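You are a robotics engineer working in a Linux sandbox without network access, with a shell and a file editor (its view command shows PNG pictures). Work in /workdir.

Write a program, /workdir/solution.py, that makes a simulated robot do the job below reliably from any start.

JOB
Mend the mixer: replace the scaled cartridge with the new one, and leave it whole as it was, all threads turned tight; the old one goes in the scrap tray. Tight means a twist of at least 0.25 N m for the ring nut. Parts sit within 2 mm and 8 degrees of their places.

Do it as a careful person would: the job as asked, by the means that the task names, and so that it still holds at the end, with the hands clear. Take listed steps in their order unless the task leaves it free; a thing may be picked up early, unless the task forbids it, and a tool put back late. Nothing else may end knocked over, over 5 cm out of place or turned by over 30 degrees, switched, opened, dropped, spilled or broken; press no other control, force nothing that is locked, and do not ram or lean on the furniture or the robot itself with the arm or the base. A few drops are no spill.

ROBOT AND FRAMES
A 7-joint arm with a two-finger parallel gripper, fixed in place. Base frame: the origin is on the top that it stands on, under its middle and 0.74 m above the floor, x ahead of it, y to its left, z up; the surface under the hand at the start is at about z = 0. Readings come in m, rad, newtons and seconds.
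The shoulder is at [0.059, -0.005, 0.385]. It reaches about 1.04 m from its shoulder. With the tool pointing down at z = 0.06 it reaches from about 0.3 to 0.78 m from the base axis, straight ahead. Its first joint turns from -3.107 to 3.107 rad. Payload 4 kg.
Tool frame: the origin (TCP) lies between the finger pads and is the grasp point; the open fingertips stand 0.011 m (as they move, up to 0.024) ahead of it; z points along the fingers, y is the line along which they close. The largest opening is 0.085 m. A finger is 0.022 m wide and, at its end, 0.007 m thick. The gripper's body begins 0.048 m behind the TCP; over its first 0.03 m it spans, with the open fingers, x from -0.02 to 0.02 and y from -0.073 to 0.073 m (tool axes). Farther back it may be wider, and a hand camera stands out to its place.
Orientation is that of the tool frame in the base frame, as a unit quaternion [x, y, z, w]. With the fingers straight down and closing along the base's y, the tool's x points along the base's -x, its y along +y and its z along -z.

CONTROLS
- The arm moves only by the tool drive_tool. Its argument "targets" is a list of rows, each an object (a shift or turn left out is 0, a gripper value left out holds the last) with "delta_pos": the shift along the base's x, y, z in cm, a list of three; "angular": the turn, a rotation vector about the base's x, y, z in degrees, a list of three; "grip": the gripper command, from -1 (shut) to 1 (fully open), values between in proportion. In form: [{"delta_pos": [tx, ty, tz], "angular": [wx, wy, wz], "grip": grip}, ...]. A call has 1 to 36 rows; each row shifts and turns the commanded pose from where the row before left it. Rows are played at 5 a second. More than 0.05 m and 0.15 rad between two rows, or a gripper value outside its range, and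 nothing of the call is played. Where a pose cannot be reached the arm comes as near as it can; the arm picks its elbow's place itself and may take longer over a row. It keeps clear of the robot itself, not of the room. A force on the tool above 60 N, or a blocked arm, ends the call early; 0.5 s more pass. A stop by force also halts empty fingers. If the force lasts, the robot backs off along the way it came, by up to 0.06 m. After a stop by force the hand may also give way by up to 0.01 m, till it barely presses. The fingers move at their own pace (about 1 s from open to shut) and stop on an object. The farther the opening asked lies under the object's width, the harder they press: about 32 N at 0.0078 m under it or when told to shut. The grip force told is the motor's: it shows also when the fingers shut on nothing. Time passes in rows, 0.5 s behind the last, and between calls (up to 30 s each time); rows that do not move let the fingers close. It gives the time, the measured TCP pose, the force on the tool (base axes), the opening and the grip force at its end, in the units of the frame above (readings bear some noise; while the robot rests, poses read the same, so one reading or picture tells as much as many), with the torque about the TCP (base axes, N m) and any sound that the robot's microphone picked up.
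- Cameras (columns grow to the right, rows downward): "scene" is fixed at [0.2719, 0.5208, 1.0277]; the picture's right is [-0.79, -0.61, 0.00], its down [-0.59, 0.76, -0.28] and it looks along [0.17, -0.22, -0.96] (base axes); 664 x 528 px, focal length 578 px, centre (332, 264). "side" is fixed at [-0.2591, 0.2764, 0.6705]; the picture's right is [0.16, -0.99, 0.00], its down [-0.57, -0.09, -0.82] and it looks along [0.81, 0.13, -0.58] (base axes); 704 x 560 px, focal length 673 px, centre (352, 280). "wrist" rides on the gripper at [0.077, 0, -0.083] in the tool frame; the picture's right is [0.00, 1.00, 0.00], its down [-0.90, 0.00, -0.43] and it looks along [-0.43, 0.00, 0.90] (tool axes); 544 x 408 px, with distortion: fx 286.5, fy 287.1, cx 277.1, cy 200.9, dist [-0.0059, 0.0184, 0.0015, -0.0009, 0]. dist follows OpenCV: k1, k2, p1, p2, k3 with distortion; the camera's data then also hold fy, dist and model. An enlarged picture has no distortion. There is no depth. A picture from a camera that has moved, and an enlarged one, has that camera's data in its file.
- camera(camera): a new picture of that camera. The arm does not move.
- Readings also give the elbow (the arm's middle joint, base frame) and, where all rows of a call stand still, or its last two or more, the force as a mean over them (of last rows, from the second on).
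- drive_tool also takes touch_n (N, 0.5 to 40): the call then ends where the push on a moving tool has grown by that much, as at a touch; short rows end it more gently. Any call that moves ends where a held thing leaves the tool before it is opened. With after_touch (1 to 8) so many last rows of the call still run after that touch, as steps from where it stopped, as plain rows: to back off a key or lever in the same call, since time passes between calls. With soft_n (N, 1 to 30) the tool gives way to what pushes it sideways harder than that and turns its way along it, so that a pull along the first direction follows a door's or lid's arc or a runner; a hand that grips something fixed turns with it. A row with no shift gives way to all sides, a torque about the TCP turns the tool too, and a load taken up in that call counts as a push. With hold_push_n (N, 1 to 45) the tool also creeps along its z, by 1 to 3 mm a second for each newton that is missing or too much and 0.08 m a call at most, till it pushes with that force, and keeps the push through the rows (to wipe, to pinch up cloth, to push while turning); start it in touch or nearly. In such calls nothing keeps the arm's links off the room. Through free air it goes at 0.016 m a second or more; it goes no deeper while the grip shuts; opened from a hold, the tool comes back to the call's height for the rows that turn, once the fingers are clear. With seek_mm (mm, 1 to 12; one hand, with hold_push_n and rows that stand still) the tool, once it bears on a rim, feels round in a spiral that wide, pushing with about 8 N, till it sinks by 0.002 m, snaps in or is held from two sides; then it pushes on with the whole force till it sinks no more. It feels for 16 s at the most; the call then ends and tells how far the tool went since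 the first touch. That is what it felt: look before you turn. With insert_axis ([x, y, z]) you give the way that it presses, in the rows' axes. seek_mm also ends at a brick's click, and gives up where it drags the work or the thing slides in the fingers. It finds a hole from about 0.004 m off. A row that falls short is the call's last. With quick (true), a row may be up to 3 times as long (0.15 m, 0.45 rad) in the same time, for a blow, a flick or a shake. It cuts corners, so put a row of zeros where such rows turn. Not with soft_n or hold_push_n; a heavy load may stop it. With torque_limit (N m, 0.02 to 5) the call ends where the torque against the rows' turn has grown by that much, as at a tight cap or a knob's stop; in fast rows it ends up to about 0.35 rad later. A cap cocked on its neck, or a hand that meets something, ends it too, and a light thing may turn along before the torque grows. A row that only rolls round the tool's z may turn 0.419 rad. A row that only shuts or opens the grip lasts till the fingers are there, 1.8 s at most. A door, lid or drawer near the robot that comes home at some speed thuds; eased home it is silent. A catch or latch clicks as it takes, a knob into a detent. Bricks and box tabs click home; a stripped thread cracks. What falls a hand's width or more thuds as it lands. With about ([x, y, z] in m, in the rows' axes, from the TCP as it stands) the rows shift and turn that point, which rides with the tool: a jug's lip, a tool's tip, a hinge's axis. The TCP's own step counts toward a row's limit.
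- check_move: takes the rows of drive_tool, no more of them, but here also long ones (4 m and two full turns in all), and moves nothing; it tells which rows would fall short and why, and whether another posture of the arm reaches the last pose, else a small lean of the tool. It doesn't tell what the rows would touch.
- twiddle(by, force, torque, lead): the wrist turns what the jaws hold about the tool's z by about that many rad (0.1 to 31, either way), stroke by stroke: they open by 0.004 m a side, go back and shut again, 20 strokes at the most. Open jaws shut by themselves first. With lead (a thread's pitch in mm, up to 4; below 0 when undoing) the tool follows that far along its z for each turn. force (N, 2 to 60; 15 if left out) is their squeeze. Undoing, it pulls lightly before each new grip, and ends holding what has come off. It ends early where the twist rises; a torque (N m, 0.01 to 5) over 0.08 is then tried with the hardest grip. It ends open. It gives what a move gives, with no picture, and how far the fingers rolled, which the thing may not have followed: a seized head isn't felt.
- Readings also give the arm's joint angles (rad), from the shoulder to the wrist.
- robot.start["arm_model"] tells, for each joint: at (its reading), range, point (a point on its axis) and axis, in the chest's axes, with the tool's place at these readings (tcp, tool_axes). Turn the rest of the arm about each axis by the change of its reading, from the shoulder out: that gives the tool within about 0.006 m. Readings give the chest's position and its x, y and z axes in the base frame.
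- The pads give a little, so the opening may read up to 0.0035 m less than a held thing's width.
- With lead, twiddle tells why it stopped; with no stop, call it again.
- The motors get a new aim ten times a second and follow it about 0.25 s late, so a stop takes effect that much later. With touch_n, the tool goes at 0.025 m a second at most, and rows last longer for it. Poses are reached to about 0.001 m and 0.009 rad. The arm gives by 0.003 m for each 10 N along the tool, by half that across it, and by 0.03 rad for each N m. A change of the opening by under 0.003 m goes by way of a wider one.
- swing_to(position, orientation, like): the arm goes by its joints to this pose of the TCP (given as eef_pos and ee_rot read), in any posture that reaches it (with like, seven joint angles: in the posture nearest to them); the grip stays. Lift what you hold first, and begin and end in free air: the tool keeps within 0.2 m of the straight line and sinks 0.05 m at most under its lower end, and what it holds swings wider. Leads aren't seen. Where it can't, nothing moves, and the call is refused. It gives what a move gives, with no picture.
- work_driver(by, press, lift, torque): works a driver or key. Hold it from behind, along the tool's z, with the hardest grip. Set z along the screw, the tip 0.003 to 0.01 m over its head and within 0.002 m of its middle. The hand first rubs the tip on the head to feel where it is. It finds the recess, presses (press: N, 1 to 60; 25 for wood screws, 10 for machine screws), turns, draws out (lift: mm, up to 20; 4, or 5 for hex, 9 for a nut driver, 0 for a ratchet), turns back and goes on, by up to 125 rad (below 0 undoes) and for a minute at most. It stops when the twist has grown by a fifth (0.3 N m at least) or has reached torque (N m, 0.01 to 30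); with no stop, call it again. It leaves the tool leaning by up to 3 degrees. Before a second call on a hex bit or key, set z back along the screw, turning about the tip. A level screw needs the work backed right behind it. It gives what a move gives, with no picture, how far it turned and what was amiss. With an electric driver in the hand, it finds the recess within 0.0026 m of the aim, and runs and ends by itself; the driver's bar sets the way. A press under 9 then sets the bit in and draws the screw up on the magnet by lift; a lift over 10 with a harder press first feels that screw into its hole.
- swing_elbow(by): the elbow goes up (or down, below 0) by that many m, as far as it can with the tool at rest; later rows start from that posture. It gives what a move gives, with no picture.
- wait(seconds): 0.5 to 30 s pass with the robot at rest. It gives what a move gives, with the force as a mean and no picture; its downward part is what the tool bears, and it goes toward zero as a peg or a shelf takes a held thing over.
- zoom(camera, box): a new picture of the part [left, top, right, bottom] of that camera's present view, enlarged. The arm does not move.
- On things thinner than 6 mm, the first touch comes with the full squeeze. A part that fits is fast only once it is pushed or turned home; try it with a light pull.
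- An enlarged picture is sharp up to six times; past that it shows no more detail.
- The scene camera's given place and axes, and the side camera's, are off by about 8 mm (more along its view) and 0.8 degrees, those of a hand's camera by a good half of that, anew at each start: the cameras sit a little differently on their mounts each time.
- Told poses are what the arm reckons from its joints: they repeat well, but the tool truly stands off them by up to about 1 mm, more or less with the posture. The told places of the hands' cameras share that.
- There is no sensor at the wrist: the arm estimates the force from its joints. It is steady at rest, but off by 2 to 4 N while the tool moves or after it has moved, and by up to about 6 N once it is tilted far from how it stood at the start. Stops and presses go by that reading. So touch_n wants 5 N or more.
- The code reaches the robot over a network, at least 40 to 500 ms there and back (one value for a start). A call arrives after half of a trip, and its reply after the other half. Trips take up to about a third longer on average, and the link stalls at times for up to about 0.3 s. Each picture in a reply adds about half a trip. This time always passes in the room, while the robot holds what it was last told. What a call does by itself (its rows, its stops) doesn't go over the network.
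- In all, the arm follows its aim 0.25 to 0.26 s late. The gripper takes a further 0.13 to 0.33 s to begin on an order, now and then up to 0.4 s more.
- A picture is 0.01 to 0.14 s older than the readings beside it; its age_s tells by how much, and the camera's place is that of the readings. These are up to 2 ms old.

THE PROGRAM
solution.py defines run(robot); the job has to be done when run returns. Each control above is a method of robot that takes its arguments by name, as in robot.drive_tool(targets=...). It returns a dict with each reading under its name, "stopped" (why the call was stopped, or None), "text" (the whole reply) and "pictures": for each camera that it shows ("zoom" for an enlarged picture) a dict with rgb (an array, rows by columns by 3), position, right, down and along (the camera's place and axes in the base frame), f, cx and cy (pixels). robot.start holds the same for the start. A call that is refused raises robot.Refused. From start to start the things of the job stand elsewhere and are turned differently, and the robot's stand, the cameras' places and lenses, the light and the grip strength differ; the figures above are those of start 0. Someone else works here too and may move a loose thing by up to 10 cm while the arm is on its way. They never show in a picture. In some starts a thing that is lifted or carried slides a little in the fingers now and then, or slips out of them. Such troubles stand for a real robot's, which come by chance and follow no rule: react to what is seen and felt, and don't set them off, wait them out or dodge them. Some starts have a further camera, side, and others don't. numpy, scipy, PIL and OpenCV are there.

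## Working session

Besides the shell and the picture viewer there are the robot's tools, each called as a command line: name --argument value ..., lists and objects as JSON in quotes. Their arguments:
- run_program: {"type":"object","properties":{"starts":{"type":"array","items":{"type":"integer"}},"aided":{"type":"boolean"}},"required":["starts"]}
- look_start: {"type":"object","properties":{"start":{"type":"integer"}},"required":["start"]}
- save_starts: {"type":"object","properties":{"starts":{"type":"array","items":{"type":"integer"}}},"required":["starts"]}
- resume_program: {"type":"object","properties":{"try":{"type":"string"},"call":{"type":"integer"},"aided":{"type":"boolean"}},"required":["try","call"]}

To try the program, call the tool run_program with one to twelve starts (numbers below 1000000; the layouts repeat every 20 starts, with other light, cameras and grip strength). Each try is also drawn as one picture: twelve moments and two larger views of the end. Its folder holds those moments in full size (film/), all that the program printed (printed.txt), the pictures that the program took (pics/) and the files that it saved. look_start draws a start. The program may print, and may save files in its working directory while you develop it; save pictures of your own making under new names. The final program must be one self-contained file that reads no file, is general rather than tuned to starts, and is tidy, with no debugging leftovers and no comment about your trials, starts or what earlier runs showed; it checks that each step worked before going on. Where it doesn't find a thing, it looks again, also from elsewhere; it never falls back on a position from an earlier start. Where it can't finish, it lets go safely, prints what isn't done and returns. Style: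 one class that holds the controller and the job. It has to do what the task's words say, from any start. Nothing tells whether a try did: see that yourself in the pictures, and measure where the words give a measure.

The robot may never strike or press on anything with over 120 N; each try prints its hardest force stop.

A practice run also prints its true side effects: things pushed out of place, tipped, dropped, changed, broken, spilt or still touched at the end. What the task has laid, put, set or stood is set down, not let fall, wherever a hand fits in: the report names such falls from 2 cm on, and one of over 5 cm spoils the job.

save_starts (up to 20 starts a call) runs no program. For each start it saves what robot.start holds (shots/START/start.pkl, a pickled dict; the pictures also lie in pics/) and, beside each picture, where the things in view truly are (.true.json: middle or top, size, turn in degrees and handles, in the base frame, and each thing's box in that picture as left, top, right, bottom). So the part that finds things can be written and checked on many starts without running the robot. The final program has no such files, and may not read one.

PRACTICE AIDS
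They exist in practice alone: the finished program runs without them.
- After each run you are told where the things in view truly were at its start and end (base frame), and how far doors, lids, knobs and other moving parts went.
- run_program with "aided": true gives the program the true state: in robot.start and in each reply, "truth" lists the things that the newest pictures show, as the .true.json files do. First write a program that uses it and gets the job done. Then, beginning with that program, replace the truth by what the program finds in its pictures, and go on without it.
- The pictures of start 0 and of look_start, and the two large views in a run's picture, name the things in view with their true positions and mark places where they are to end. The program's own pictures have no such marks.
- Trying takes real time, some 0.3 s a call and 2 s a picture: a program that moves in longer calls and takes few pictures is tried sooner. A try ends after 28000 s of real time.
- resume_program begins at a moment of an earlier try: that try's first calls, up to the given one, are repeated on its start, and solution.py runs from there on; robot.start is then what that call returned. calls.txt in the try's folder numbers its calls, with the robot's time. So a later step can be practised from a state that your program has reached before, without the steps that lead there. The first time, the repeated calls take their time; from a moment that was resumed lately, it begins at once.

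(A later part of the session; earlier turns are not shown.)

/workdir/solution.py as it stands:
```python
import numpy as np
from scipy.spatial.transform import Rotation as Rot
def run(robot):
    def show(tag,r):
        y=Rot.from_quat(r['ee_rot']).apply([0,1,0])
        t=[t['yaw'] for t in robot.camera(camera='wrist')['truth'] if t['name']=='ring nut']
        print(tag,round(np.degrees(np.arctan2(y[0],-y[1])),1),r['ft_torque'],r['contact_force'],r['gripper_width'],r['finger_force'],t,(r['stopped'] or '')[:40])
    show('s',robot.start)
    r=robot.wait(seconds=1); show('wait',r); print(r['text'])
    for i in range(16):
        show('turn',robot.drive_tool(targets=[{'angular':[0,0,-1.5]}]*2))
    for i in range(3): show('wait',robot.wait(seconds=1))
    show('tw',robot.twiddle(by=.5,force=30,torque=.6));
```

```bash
        def place():
            return min(self.homes('old'), key=lambda goal: self.strain(goal @ inv(self.hold)))

        for _ in range(4):
            before = self.at['tray'][:2, 3]
            self.hop(raised(place(), .07) @ inv(self.hold))
            found = self.spot('tray', 'wrist')
            if found is None:
                self.search('tray')
            else:
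                self.at['tray'] = found
            if norm(self.at['tray'][:2, 3] - before) < .01:
                break
        self.lower(place())
        self.confirm('old')

    def put_on(self, name):
        item = THINGS[name]
        self.pick(name, self.homes(name))
        self.seat()
        if name == 'nut':
            self.tighten()
        sits = self.inspect(name)
        if sits is None or abs(sits[2, 3] - item.seat) > .0017 or sits[2, 2] < np.cos(.08):
            raise Setback(f'the {item.title} does not sit right')

    def let_go(self):
        """Frees the hand: a held part is set down, and the open fingers go up."""
        if self.held:
            foot = (self.tool @ self.hold)[2, 3]
            if norm(self.tool[:2, 3] - self.at['mixer'][:2, 3]) < .04 and foot < .165:
                self.move(raised(self.aim, .165 - foot), .005)
            self.lower(self.free_place())
        self.set_fingers(max(self.width, .07))
        self.move(raised(self.aim, max(0, .2 - self.aim[2, 3])), .02)

    def persist(self, step, *arguments):
        """Does a step, beginning it again from a fresh look after each setback."""
        for left in range(5, -1, -1):
            try:
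                if left < 5:
                    self.let_go()
                return step(*arguments)
            except Setback as setback:
                if not left:
                    raise
                print(f'Trying again: {setback}.')

    def run(self):
        steps = [('finding the mixer', self.survey), ('finding the loose things', self.find_loose)]
        steps += [(f'taking off the {THINGS[name].title}', self.take_off, name)
                  for name in ('lever', 'dome', 'nut')]
        steps += [('scrapping the scaled cartridge', self.scrap)]
        steps += [(f'fitting the {THINGS[name].title}', self.put_on, name)
                  for name in ('new', 'nut', 'dome', 'lever')]
        try:
            while steps:
                self.persist(*steps[0][1:])
                steps.pop(0)
            print('The mixer is mended.')
        except (Setback, self.robot.Refused) as trouble:
            print(f"Stopped, as {trouble}. Not done: {', '.join(step[0] for step in steps)}.")
        self.persist(self.let_go)


def run(robot):
    Mender(robot).run()
E
cat > dev/tail.py <<'E'


# ======================================================== development logging
import pickle, sys, time, traceback
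np.set_printoptions(precision=4, suppress=True, linewidth=220)
_LOG = open('log.txt', 'w')
_TN = {'lever': 'tap lever', 'dome': 'dome cover', 'nut': 'ring nut', 'old': 'scaled cartridge', 'new': 'new cartridge', 'tray': 'mixer scrap'}
def _log(*a): print(*a, file=_LOG, flush=True)
def _who(skip=2, n=3):
    f = sys._getframe(skip); out = []
    while f and len(out) < n:
        k = f.f_code.co_name
        if k not in ('drive', 'move', '<genexpr>', '<listcomp>', '<lambda>', 'call', 'look', 'fit', 'persist', 'run', 'refit'): out.append(k)
        f = f.f_back
    return '<'.join(out)
class _Tap:
    def __init__(s, robot): s.r = robot; s.start = robot.start; s.Refused = robot.Refused; s.calls = []; s.truth = {}
    def __getattr__(s, k):
        def call(**a):
            r = getattr(s.r, k)(**a); q = dict(r)
            if r.get('pictures'): q['pictures'] = {n: {**p, 'rgb': cv2.imencode('.png', p['rgb'])[1]} for n, p in r['pictures'].items()}
            s.calls.append((k, a, q)); n = len(s.calls)
            for t in r.get('truth') or []: s.truth[t['name']] = t
            if 'eef_pos' in r:
                known = ('t:', 'eef_pos', 'ee_rot', 'contact_force', 'ft_torque', 'gripper_width', 'finger_force', 'joint angles', 'elbow', 'chest', 'joints allow', 'mean force', 'stopped in')
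                extra = [l for l in r['text'].split('\n') if not l.startswith(known)]
                T = Rotation.from_quat(r['ee_rot']).as_matrix(); st = r['stopped'] or ''
                _log(f"{n} {_who()} t={r['t']:.1f} p={np.array(r['eef_pos'])} psi={np.degrees(heading(T)):.1f} lean={np.degrees(np.arcsin(T[2,0])):.1f} F={r['contact_force']} Tz={r['ft_torque'][2]} w={r['gripper_width']} q={np.round(r['joint angles'],2)} {st[:110]} {extra or ''}")
            return r
        return call
class _Dev(Mender):
    def look(s, *a, **k):
        v = super().look(*a, **k); v.n = len(s.robot.calls); _log(v.n, 'LOOK', _who(), k or a[2:] or '', 'f', round(v.f)); return v
    def fit(s, views, solids, guess, play, covers=(), pivot=None, camera_play=(0,) * 6, step=.002):
        t = time.process_time(); f = super().fit(views, solids, guess, play, covers, pivot, camera_play, step)
        name = [n for n, i in THINGS.items() if any(x is solids[-1] for x in i.shape)]
        d = inv(guess) @ f.pose; txt = ''
        if name == ['old', 'new']: name = ['old'] if s.held == 'old' or s.on_mixer('old') or sys._getframe(1).f_locals.get('name') == 'old' else ['new']
        tr = s.robot.truth.get(_TN.get(name[0])) if name else None
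        if tr and 'centre' in tr:
            c = apply(f.pose, (.0333 * (name[0] == 'lever'), 0, THINGS[name[0]].centre[2] - .002 * (name[0] in ('old', 'new'))))
            txt = f"err={((c - tr['centre']) * 1000).round(1)} yaw={np.degrees(wrap(np.arctan2(f.pose[1,0], f.pose[0,0]) - np.radians(tr['yaw'] - 90))):.0f} tilt={np.degrees(np.arccos(min(1,f.pose[2,2]))):.1f}/{tr['tilt']}"
        _log(f"   FIT {views[0].n} {_who()} {name} score={f.score:.3f} at={f.pose[:3,3]} d={(d[:3,3]*1000).round(1)} {np.degrees(turn_of(d)).round(1)} {txt} cpu={time.process_time()-t:.2f}",
             *(['trim', (s.trim @ f.trim)[:3, 3] * 1000, np.degrees(turn_of(s.trim @ f.trim))] if any(camera_play) else []))
        s.fits.append(dict(views=[v.n for v in views], who=_who(), name=name, score=f.score, pose=f.pose, eyes=[s.eye(v) @ f.trim for v in views], hand=[v.hand for v in views], solids=solids, covers=list(covers), step=step))
        return f
    def persist(s, step, *a):
        def logged(*a):
            _log('STEP', step.__name__, *a)
            try: return step(*a)
            except Setback as e: _log('SETBACK', e); raise
        return super().persist(logged, *a)
def run(robot):
    tap = _Tap(robot); m = _Dev(tap); m.fits = []
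    try: m.run()
    except Exception:
        traceback.print_exc(file=_LOG); print('CRASH', traceback.format_exc()[-400:])
    _LOG.flush()
    pickle.dump(dict(start=robot.start, calls=tap.calls, fits=m.fits), open('rec.pkl', 'wb'))
E
cat > dev/build.sh <<'E'
#!/bin/bash
cd /workdir
if [ "$1" = final ]; then cp dev/main.py solution.py; else cat dev/main.py dev/tail.py > solution.py; fi
E
chmod +x dev/build.sh
cat > dev/t_scene.py <<'E'
import sys,pickle,json,glob,time; sys.path.insert(0,'/workdir/dev')
from main import *
np.set_printoptions(precision=3,suppress=True,linewidth=200)
class Fake:
    def __init__(s,d): s.start=d
    def zoom(s,camera,box):
        p=dict(s.start['pictures'][camera]); h,w=p['rgb'].shape[:2]; k=w/(box[2]-box[0])
        p['rgb']=cv2.resize(p['rgb'][box[1]:box[3],box[0]:box[2]],None,fx=k,fy=k,interpolation=cv2.INTER_CUBIC); p['f']*=k; p['cx']=(p['cx']-box[0]+.5)*k-.5; p['cy']=(p['cy']-box[1]+.5)*k-.5
        return {'pictures':{'zoom':p}}
for i in range(20):
    d=pickle.load(open(f'/workdir/shots/{i}/start.pkl','rb')); m=Mender(Fake(d)); T={}
    for f in glob.glob(f'/workdir/shots/{i}/pics/*.true.json'):
        for t in json.load(open(f))['things']: T[t['name']]=t
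    out=[]; t0=time.time()
    for name,tn in (('mixer','dome cover'),('tray','mixer scrap'),('new','new cartridge')):
        t=T[tn]; c=np.array(t.get('centre',t.get('top'))); res=[]
        for p in m.candidates(name,m.look(camera='scene'))[:3]:
            f=m.recognise(name,m.look(p,THINGS[name].size+.04,'scene'),p)
            res.append(f"{norm((p-c)[:2])*100:.0f}cm:{f.score:.2f}"+(f"({norm(f.pose[:2,3]-c[:2])*100:.0f},{np.degrees(wrap(np.arctan2(f.pose[1,0],f.pose[0,0])-np.radians(t['yaw']-90))):.0f})" if f.score else ''))
        out.append(name+' '+' '.join(res))
        if name=='mixer': m.at['mixer']=pose(c*[1,1,0],[0,0,np.radians(t['yaw']-90)])
    print(i,' | '.join(out),round(time.time()-t0,1),flush=True)
E
OMP_NUM_THREADS=1 python dev/t_scene.py
```

```text
0 mixer 7cm:0.23(2,-0) 58cm:0.08(55,134) 4cm:0.23(2,-0) | tray 3cm:0.15(3,-0) | new 2cm:0.11(2,8) 4.2
1 mixer 6cm:0.27(0,-1) 5cm:0.27(0,-1) 31cm:0.10(28,169) | tray 1cm:0.14(1,-0) | new 1cm:0.15(0,-9) 4.2
2 mixer 4cm:0.24(1,1) 33cm:0.10(31,-178) 63cm:0.00 | tray 2cm:0.16(1,1) | new 1cm:0.11(1,-2) 4.5
3 mixer 7cm:0.18(3,1) 81cm:0.16(71,101) 22cm:0.10(19,159) | tray 3cm:0.18(3,1) | new 3cm:0.13(3,-1) 4.7
4 mixer 6cm:0.16(1,0) 65cm:0.10(61,180) 37cm:0.09(36,12) | tray 1cm:0.13(0,-90) | new 2cm:0.09(1,-176) 4.7
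5 mixer 4cm:0.25(2,-1) 7cm:0.25(2,-1) 33cm:0.00 | tray 2cm:0.13(2,-1) | new 1cm:0.13(1,2) 4.5
6 mixer 5cm:0.22(1,-0) 77cm:0.16(79,-55) 20cm:0.09(17,173) | tray 1cm:0.13(1,-90) | new 2cm:0.12(1,-0) 4.4
7 mixer 6cm:0.23(2,-1) 5cm:0.23(2,-1) 92cm:0.13(89,-54) | tray 3cm:0.14(3,-1) | new 2cm:0.13(2,-6) 4.2
8 mixer 4cm:0.18(1,-1) 51cm:0.07(48,1) 29cm:0.09(27,171) | tray 1cm:0.15(2,0) | new 1cm:0.13(2,174) 4.6
9 mixer 5cm:0.23(1,1) 6cm:0.23(1,1) 26cm:0.11(25,177) | tray 2cm:0.16(0,0) | new 0cm:0.13(1,179) 4.0
10 mixer 5cm:0.25(1,0) 28cm:0.00 22cm:0.00 | tray 2cm:0.16(1,-90) | new 1cm:0.13(1,-177) 4.2
11 mixer 7cm:0.22(2,0) 59cm:0.13(61,-90) 4cm:0.22(2,0) | tray 2cm:0.12(2,0) | new 3cm:0.11(2,175) 4.0
12 mixer 5cm:0.25(1,-0) 7cm:0.25(1,-0) 32cm:0.10(35,83) | tray 1cm:0.12(2,-90) | new  3.6
13 mixer 5cm:0.17(2,-0) 7cm:0.17(2,-0) 29cm:0.00 | tray 2cm:0.12(2,-90) | new 2cm:0.11(2,75) 4.0
14 mixer 6cm:0.21(1,0) 5cm:0.21(1,0) 51cm:0.08(51,-135) | tray 2cm:0.14(1,1) | new 2cm:0.15(1,-176) 4.1
15 mixer 96cm:0.14(90,-91) 7cm:0.24(2,-1) 4cm:0.24(2,-1) | tray 2cm:0.13(2,-1) | new 2cm:0.15(2,8) 4.2
16 mixer 5cm:0.20(1,1) 5cm:0.20(1,1) 64cm:0.11(64,180) | tray 1cm:0.12(1,-89) | new 1cm:0.12(0,5) 4.2
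17 mixer 6cm:0.23(1,0) 5cm:0.23(1,0) 47cm:0.13(46,89) | tray 1cm:0.13(2,-90) | new 1cm:0.17(1,-0) 4.2
18 mixer 4cm:0.30(1,0) 38cm:0.00 24cm:0.00 | tray 3cm:0.15(1,0) | new 0cm:0.15(1,179) 4.0
19 mixer 6cm:0.26(1,-0) 59cm:0.11(58,180) 85cm:0.11(77,-83) | tray 1cm:0.13(1,-0) | new 2cm:0.12(1,170) 4.1
```

```bash
cd /workdir; ls; ls dev; cat dev/build.sh; wc -l dev/main.py dev/tail.py
```

```text
dev
mont.py
pics
runs
shots
solution.py
start0
aided.py
ba0.py
build.sh
cal.pkl
e1.py
e2.py
e3.py
e4.py
e5.py
e6.py
e7.py
e8.py
head.py
main.py
models.py
sheet.py
t_cal.py
t_geo.py
t_hand.py
t_ov.py
t_rz.py
t_scene.py
t_tune.py
t_yz.py
tail.py
vis.py
xlib.py
#!/bin/bash
cd /workdir
if [ "$1" = final ]; then cp dev/main.py solution.py; else cat dev/main.py dev/tail.py > solution.py; fi
 1037 dev/main.py
   59 dev/tail.py
 1096 total
```

```bash
cd /workdir; sed -n 1,420p dev/main.py
```

```text
"""Mend a basin mixer: swap its scaled cartridge for the new one and build it up again.

Things are found by their colour or their edges and then measured by fitting solid models to
enlarged pictures. Poses are 4 x 4 matrices in the base frame; lengths are in m, angles in rad.
"""
from types import SimpleNamespace

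import cv2
import numpy as np
from numpy.linalg import inv, norm
from scipy import ndimage
from scipy.spatial.transform import Rotation


# ---------------------------------------------------------------- geometry

def pose(shift=(0, 0, 0), turn=(0, 0, 0)):
    frame = np.eye(4)
    frame[:3, :3] = cv2.Rodrigues(np.array(turn, float))[0]
    frame[:3, 3] = shift
    return frame


def apply(frame, points):
    return np.asarray(points) @ frame[:3, :3].T + frame[:3, 3]


def raised(frame, by):
    return pose((0, 0, by)) @ frame


def turned(frame, by):
    """The frame, turned on the spot about the vertical."""
    out = pose(turn=(0, 0, by)) @ frame
    out[:3, 3] = frame[:3, 3]
    return out


def turn_of(frame):
    return Rotation.from_matrix(frame[:3, :3]).as_rotvec()


def pointing(point, yaw, lean=0):
    """A tool pose with the fingers down, its x towards yaw, and its tip leaning that way."""
    return pose(point, (0, 0, yaw)) @ pose(turn=(np.pi, 0, 0)) @ pose(turn=(0, lean, 0))


def wrap(angle):
    return (angle + np.pi) % (2 * np.pi) - np.pi


def azimuth(point):
    return np.arctan2(point[1] - SHOULDER[1], point[0] - SHOULDER[0])


def heading(tool):
    return np.arctan2(tool[0, 1], -tool[1, 1])


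def circle(count):
    return np.arange(count) * 2 * np.pi / count


def tube(z, r, bore=0, at=(0, 0), rims=(0, 1)):
    """An upright cylinder or cone; rims names the ends that show as edges."""
    return SimpleNamespace(round=True, z=z, r=np.broadcast_to(r, 2), bore=bore,
                           at=np.array([*at, 0.]), rims=rims)


def box(x, y, z):
    low, high = np.sort([x, y, z]).T
    return SimpleNamespace(round=False, low=low, high=high)


def gap(solids, points):
    """The distance of each point from the solids, below 0 inside them."""
    least = np.full(points.shape[:-1], np.inf)
    x, y, z = np.moveaxis(points, -1, 0)
    for s in solids:
        if s.round:
            r = np.hypot(x - s.at[0], y - s.at[1])
            sides = [r - np.interp(z, s.z, s.r), s.z[0] - z, z - s.z[1]]
            sides += [s.bore - r] if s.bore else []
        else:
            sides = [np.maximum(a - c, c - b) for c, a, b in zip((x, y, z), s.low, s.high)]
        least = np.minimum(least, np.maximum.reduce(sides))
    return least


def edges(solids, step, eye=(1, 0, 0)):
    """Points on the solids' edges and on their contours as seen from eye, with the tangents."""
    rows, lines = [], []
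    for s in solids:
        if s.round:
            for end in s.rims:
                for r in filter(None, (s.r[end], s.bore)):
                    a = circle(max(8, int(2 * np.pi * r / step)))
                    ring = np.c_[r * np.cos(a), r * np.sin(a), s.z[end] + 0 * a]
                    rows.append(np.c_[s.at + ring, -np.sin(a), np.cos(a), 0 * a])
            x, y, z = eye - s.at
            level = s.r[0] + (s.r[1] - s.r[0]) * (z - s.z[0]) / (s.z[1] - s.z[0])
            if abs(level) < np.hypot(x, y):
                for a in np.arctan2(y, x) + np.array([1, -1]) * np.arccos(level / np.hypot(x, y)):
                    lines.append(s.at + np.c_[s.r * np.cos(a), s.r * np.sin(a), s.z])
        else:
            corner = [np.where([i & 1, i & 2, i & 4], s.high, s.low) for i in range(8)]
            lines += [(corner[i], corner[i | b]) for i in range(8) for b in (1, 2, 4) if not i & b]
    for p, q in lines:
        count = max(1, int(norm(q - p) / step))
        along = (np.arange(count)[:, None] + .5) / count
        rows.append(np.c_[p + along * (q - p), np.tile((q - p) / norm(q - p), (count, 1))])
    rows = np.vstack(rows)
    return rows[:, :3], rows[:, 3:]


# ---------------------------------------------------------------- the robot and the things

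SHOULDER = np.array([.06, 0, .385])
UPPER_ARM, FOREARM, HAND = .421, .314, .3095
OPEN = .085
STAND = [tube((0, .45), .1, at=SHOULDER[:2])]
WRIST = [tube((-.3, -.078), .048), box((.03, .11), (-.05, .05), (-.14, -.075))]


def fingers(opening):
    half = opening / 2
    tip = .0105 + .0135 * np.sqrt(max(0, 1 - (opening / .086) ** 2))
    solids = [box((-.02, .02), (-.073, .073), (-.078, -.048))]
    for side in (1, -1):
        solids += [box((-.011, .011), (side * half, side * (half + .008)), (-.02, tip)),
                   box((-.013, .013), (side * half, side * (half + .028)), (-.05, tip - .014))]
    return solids


def thing(title, shape, **facts):
    """A thing's model. Its origin is the middle of its foot, its x the way it faces.

    tint: ranges of log(red / green) and log(blue / green) against the table, if it has a colour;
    yaws: the turns in which it looks different; sure: the fit that tells it is there;
    seat, entry: heights of its foot when home on the mixer and just before it is guided;
    grip, width: height of the TCP over its foot, and the opening that it is held with.
    """
    points = edges(shape, .008)[0]
    centre = (points.min(0) + points.max(0)) / 2
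    usual = dict(tint=None, yaws=[0], sure=.15, rests=[np.eye(4)])
    return SimpleNamespace(title=title, shape=shape, points=points, centre=centre,
                           size=norm(points - centre, axis=1).max(), **{**usual, **facts})


BOLTS = [tube((.0095, .0147), .0056, at=(x, y), rims=(1,))
         for x in (-.04, .04) for y in (-.07, .07)]
PLATE = [box((-.055, .055), (-.085, .085), (0, .0095)), *BOLTS]
BODY = [tube((.0095, .0155), .0303, rims=(1,)), tube((.01, .098), .026, rims=(1,)),
        box((0, .1243), (-.017, .017), (.055, .07))]
THREAD = [tube((.098, .108), .0205)]
# The leaflet slopes away behind the mixer; that side is kept clear.
BEHIND = [box((-.45, x), (-.35, .35), (0, z)) for x, z in ((-.06, .09), (-.09, .18), (-.125, .27))]
RED_DOT, BLUE_DOT = (0, -.0082, .0557), (0, .0082, .0557)
CARTRIDGE = [tube((.004, .036), .0176), tube((.036, .054), .0126),
             tube((.054, .0555), (.0126, .011), rims=(1,)),
             box((-.0045, .0045), (-.0045, .0045), (.0555, .08)),
             *(tube((.055, z), .0024, at=(x, y), rims=(1,)) for x, y, z in (RED_DOT, BLUE_DOT))]
TRAY_FLOOR = .004
NUT_LOOSE, NUT_PITCH = .1035, .0015

THINGS = {
    'mixer': thing('mixer', PLATE + BODY, tint=((-.35, -.04), (.06, .4)), yaws=circle(48), sure=.1),
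    'tray': thing('scrap tray', [box((-.055, .055), (-.065, .065), (0, .035))],
                  tint=((.65, 3), (-2, .3)), yaws=circle(48)[:24], sure=.05),
    'lever': thing('lever', [tube((0, .029), .0233, rims=(0,)),
                             tube((.029, .031), (.0233, .022), rims=(1,)),
                             box((.021, .089), (-.0088, .0088), (.022, .03))],
                   yaws=circle(48), seat=.1305, entry=.159, grip=.024, width=.047),
    'dome': thing('dome cover', [tube((.0004, .0215), .0261, .0244, rims=(0,)),
                                 tube((.0215, .0275), (.0261, .0235), .0205, rims=(1,)),
                                 tube((.0275, .032), (.0235, .0135), .0134, rims=(1,))],
                  seat=.098, entry=.121, grip=.024, width=.0524),
    'nut': thing('ring nut', [tube((0, .0132), .0233, .021, rims=(0,)),
                              tube((.0132, .0174), .0233, .0132)],
                 tint=((.1, .62), (-3, -.45)), seat=.099, entry=.122, grip=.024, width=.0465),
    'old': thing('scaled cartridge', CARTRIDGE, yaws=circle(24)[:12], sure=.12,
                 seat=.075, entry=.11, grip=.083, width=.009),
    'new': thing('new cartridge', CARTRIDGE, tint=((-2, -.25), (.25, 2)), yaws=circle(24)[:12],
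                 seat=.075, entry=.11, grip=.083, width=.009),
}


class Setback(Exception):
    """A step did not work out and has to be begun again."""


class Mender:
    """Sees, moves the arm, and does the job."""

    def __init__(self, robot):
        self.robot = robot
        self.read(robot.start)
        self.aim = self.tool
        self.lenses = robot.start['pictures']
        self.mount = inv(self.tool) @ self.camera_pose(self.lenses['wrist'])
        self.trim = np.eye(4)   # the wrist camera's true pose within its told one
        self.at = {}            # where each thing was last seen or put
        self.held = None        # the name of the part in the fingers ...
        self.hold = None        # ... and its pose in the tool frame
        self.overviews = []

    # ------------------------------------------------------------ pictures

    @staticmethod
    def camera_pose(picture):
        axes = np.array([picture[key] for key in ('right', 'down', 'along')]).T
        return pose(picture['position'], Rotation.from_matrix(axes).as_rotvec())

    def look(self, point=None, radius=None, camera='wrist'):
        """A picture without distortion: the whole view, or that radius round a point."""
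        lens = self.lenses[camera]
        size = np.array(lens['rgb'].shape[1::-1])
        middle = half = size / 2
        if point is not None:
            wrist = self.tool @ self.mount @ self.trim
            p = apply(inv(wrist if camera == 'wrist' else self.camera_pose(lens)), point)
            half = size * np.clip(lens['f'] * radius / p[2] / size[1], .05, .5)
            middle = np.clip(p[:2] / p[2] * lens['f'] + [lens['cx'], lens['cy']], half, size - half)
        corners = np.r_[middle - half, middle + half].round().astype(int).tolist()
        picture = self.robot.zoom(camera=camera, box=corners)['pictures']['zoom']
        told = self.camera_pose(picture)
        hand = [(fingers(self.width), told @ inv(self.mount))] if camera == 'wrist' else []
        return SimpleNamespace(rgb=cv2.GaussianBlur(picture['rgb'].astype(np.float32), (0, 0), .7),
                               told=told, hand=hand, f=picture['f'],
                               centre=np.array([picture['cx'], picture['cy']]))

    def eye(self, view):
        return view.told @ self.trim if view.hand else view.told

    def pixels(self, view, points, eye=None):
        p = apply(inv(self.eye(view) if eye is None else eye), points)
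        return p[..., :2] / np.maximum(p[..., 2:], 1e-3) * view.f + view.centre

    def ground(self, view, pixel, height):
        """The point at that height which shows at the pixel."""
        eye = self.eye(view)
        ray = eye[:3, :3] @ [*((pixel - view.centre) / view.f), 1]
        return eye[:3, 3] + ray * (height - eye[2, 3]) / min(ray[2], -1e-3)

    def scale(self, view, point):
        """Pixels to the metre at a point."""
        return view.f / max(apply(inv(self.eye(view)), point)[2], .02)

    @staticmethod
    def sample(image, pixels, border=cv2.BORDER_REPLICATE):
        return cv2.remap(image, pixels.astype(np.float32), None, cv2.INTER_LINEAR, borderMode=border)

    @staticmethod
    def chroma(view):
        """Each pixel's log(red / green) and log(blue / green), against the picture's usual grey."""
        light = np.log(view.rgb + 8)
        chroma = light[..., ::2] - light[..., 1:2]
        grey = np.abs(chroma).max(2) < .35
        return chroma - (np.median(chroma[grey], axis=0) if grey.any() else 0).astype(np.float32)

    def tinted(self, view, tint):
        low, high = np.transpose(tint)
        chroma = self.chroma(view)
        return ((chroma > low) & (chroma < high)).all(2).astype(np.float32)

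    @staticmethod
    def creases(view):
        """Each pixel's edge as a complex number: its strength (0 to 1) and twice its direction."""
        light = np.log(view.rgb + 30)
        slope = cv2.Sobel(light, -1, 1, 0) / 8 + 1j * cv2.Sobel(light, -1, 0, 1) / 8
        return (slope ** 2).sum(2) / ((np.abs(slope) ** 2).sum(2) + .03 ** 2)

    def silhouette(self, view, bodies, margin=0):
        mask = np.zeros(view.rgb.shape[:2], np.uint8)
        for solids, frame in bodies:
            for solid in solids:
                outline = self.pixels(view, apply(frame, edges([solid], .004)[0]))
                hull = cv2.convexHull(np.clip(outline, -4000, 4000).astype(np.int32))
                cv2.fillConvexPoly(mask, hull, 1)
        return cv2.dilate(mask, np.ones((2 * margin + 1,) * 2, np.uint8)) > 0

    def bodies(self, but=None):
        """The solids of all known things, each with its pose."""
        frames = {**self.at, **({self.held: self.tool @ self.hold} if self.held else {})}
        return [(THINGS[name].shape + (THREAD if name == 'mixer' else []), frame)
                for name, frame in frames.items() if name != but]

    # ------------------------------------------------------------ fitting models to pictures

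    def outline(self, view, eye, solids, frame, covers, step):
        """The model's edge points that the view shows: in its frame, as pixels, and normals."""
        seen_from = apply(inv(frame), eye[:3, 3])
        points, tangents = edges(solids, step, seen_from)
        rays = seen_from - points
        reach = np.minimum(np.geomspace(.001, .2, 36), norm(rays, axis=1)[:, None])
        rays = points[:, None] + reach[..., None] * (rays / norm(rays, axis=1)[:, None])[:, None]
        shown = (gap(solids, rays) > -.0002).all(1)
        for others, place in [*covers, *view.hand]:
            shown[shown] = (gap(others, apply(inv(place) @ frame, rays[shown])) > 0).all(1)
        pixels = self.pixels(view, apply(frame, points), eye)
        along = self.pixels(view, apply(frame, points + 1e-4 * tangents), eye) - pixels
        length = norm(along, axis=1)
        shown &= ((pixels > 3) & (pixels < np.array(view.rgb.shape[1::-1]) - 4)).all(1)
        shown &= length > .35 * np.median(length)
        return points[shown], pixels[shown], along[shown] / length[shown, None] @ [[0, 1], [-1, 0]]

    def profiles(self, view, pixels, normals, reach):
        """How clearly the picture shows an edge at each step along each normal."""
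        across = pixels[:, None] + np.arange(-reach - 10, reach + 11)[:, None] * normals[:, None]
        along = (normals @ [[0, -1], [1, 0]])[:, None]
        colour = np.mean([self.sample(view.rgb, across + k * along)
                          for k in (-3, -1.5, 0, 1.5, 3)], axis=0)
        slope = norm(np.gradient(colour, axis=1), axis=2) / (colour.mean(2) + 40)
        slope /= ndimage.maximum_filter1d(slope, 21, axis=1) + .015
        return np.clip(slope - ndimage.uniform_filter1d(slope, 11, axis=1), 0, None)[:, 10:-10]

    @staticmethod
    def best_step(profiles, jacobian, spread, offset):
        """The step of the unknowns that lays the most points on edges, and how well it does."""
        count, unknowns = jacobian.shape
        reach, rows = profiles.shape[1] // 2, np.arange(count)

        def blur(table, width):
            return ndimage.gaussian_filter1d(table, width, axis=1, mode='constant')

        def pick(table, steps):
            where = np.clip(steps @ jacobian.T + reach, 0, 2 * reach - 1e-3)
            i = where.astype(int)
            return table[rows, i] * (1 - where + i) + table[rows, i + 1] * (where - i)

        def merit(steps, width):
            fit = pick(blur(profiles, width), steps).mean(1) * width ** .5
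            return fit - .001 * ((steps + offset) ** 2).sum(1)

        random, coarse = np.random.default_rng(0), max(1, spread / 6)
        power, axes = np.linalg.eigh(jacobian.T @ jacobian / count)
        steps = random.normal(size=(1500, unknowns)) * random.uniform(.2, 1.3, (1500, 1))
        steps = steps * np.minimum(1, spread / np.sqrt(np.abs(power) + 1e-9)) @ axes.T
        still = np.zeros((1, unknowns))
        steps = np.vstack([still, steps[np.argsort(-merit(steps, coarse))[:24]]])
        for width in np.geomspace(coarse, 1, 4):
            mass = blur(profiles, width)
            goal = blur(profiles * np.arange(-reach, reach + 1), width) / (mass + 1e-9)
            trust = mass ** 2 / (mass + .03) / (mass + .1) / (2 * width) ** 2
            for _ in range(5):
                weight = pick(trust, steps)
                normal = (weight[:, None] * jacobian.T) @ jacobian + np.eye(unknowns)
                pull = (weight * pick(goal, steps)) @ jacobian - offset
                steps = np.linalg.solve(normal, pull[..., None])[..., 0]
        steps = np.vstack([steps, still])
        merits = merit(steps, 1)
        return steps[merits.argmax()], merits.max()

    def fit(self, views, solids, guess, play, covers=(), pivot=None, camera_play=(0,) * 6, step=.002):
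        """Fits a model near a guess of its pose; gives the pose, a score and the camera's trim.

        play holds the likely errors of three shifts and three turns in the pivot frame, which is
        the base's axes at the model's origin unless given.
        """
        pivot = pose(guess[:3, 3]) if pivot is None else pivot
        play = np.diag(np.r_[play, camera_play])
        play = play[play.any(1)]

        def place(unknowns):
            shift, turn, camera_shift, camera_turn = (unknowns @ play).reshape(4, 3)
            return pivot @ pose(shift, turn) @ inv(pivot) @ guess, pose(camera_shift, camera_turn)

        unknowns, score = np.zeros(len(play)), 0
        for narrowing in (1, .5, .2, .05):
            frame, trim = place(unknowns)
            nudged = [place(unknowns + .01 * unit) for unit in np.eye(len(play))]
            slopes, outlines = [], []
            for view in views:
                eye = self.eye(view)
                points, pixels, normals = self.outline(view, eye @ trim, solids, frame, covers, step)
                if len(points) > 5:
                    moved = [self.pixels(view, apply(f, points), eye @ t) for f, t in nudged]
                    slopes.append(((moved - pixels) * normals).sum(2).T / .01)
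                    outlines.append((view, pixels, normals))
            if sum(map(len, slopes)) < 20:
                return SimpleNamespace(pose=guess, score=0, trim=np.eye(4))
            jacobian = np.vstack(slopes)
            spread = norm(jacobian, axis=1) * narrowing
            reach = int(min(120, 3 * spread.max())) + 6
            profiles = np.vstack([self.profiles(*outline, reach) for outline in outlines])
            change, score = self.best_step(profiles, jacobian, np.median(spread), unknowns)
            unknowns = unknowns + change
        frame, trim = place(unknowns)
        return SimpleNamespace(pose=frame, score=score, trim=trim)

    def keyed(self, view, cartridge):
        """The standing cartridge's pose, turned to where its red and blue dots show."""
        chroma = self.chroma(view)
        warmth = np.clip(chroma[..., 0] - chroma[..., 1], -.7, .7)
        turns = [cartridge @ pose(turn=(0, 0, yaw)) for yaw in circle(4)]
        dots = self.pixels(view, np.array([apply(turn, [RED_DOT, BLUE_DOT]) for turn in turns]))
        match = self.sample(warmth, dots) @ [1, -1]
        if match.max() < .3:
            raise Setback("the cartridge's dots do not show")
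        return turns[match.argmax()]

    # ------------------------------------------------------------ finding things

    def candidates(self, name, view):
        """Places in a wide view that may hold the thing, the likeliest first."""
        item = THINGS[name]
        height = .01 if name == 'mixer' else .02
        cue = self.tinted(view, item.tint) if item.tint else np.abs(self.creases(view)) > .5
        if name == 'mixer':
            cue *= view.rgb.mean(2) < .9 * np.median(view.rgb)
        known = [] if item.tint else self.bodies(but=name)
        cue = cue * ~self.silhouette(view, known + view.hand, 4)
        width = .4 * min(item.size, .08 if item.tint else .035) * view.f / self.eye(view)[2, 3]
        near, far = (cv2.GaussianBlur(cue.astype(np.float32), (0, 0), k * width) for k in (1, 3))
        heat = near - far
        peaks = (heat == ndimage.maximum_filter(heat, int(4 * width))) & (heat > .04)
        found = []
        for row, column in np.argwhere(peaks):
            point = self.ground(view, np.array([column, row]), height)
            weight = heat[row, column]
```

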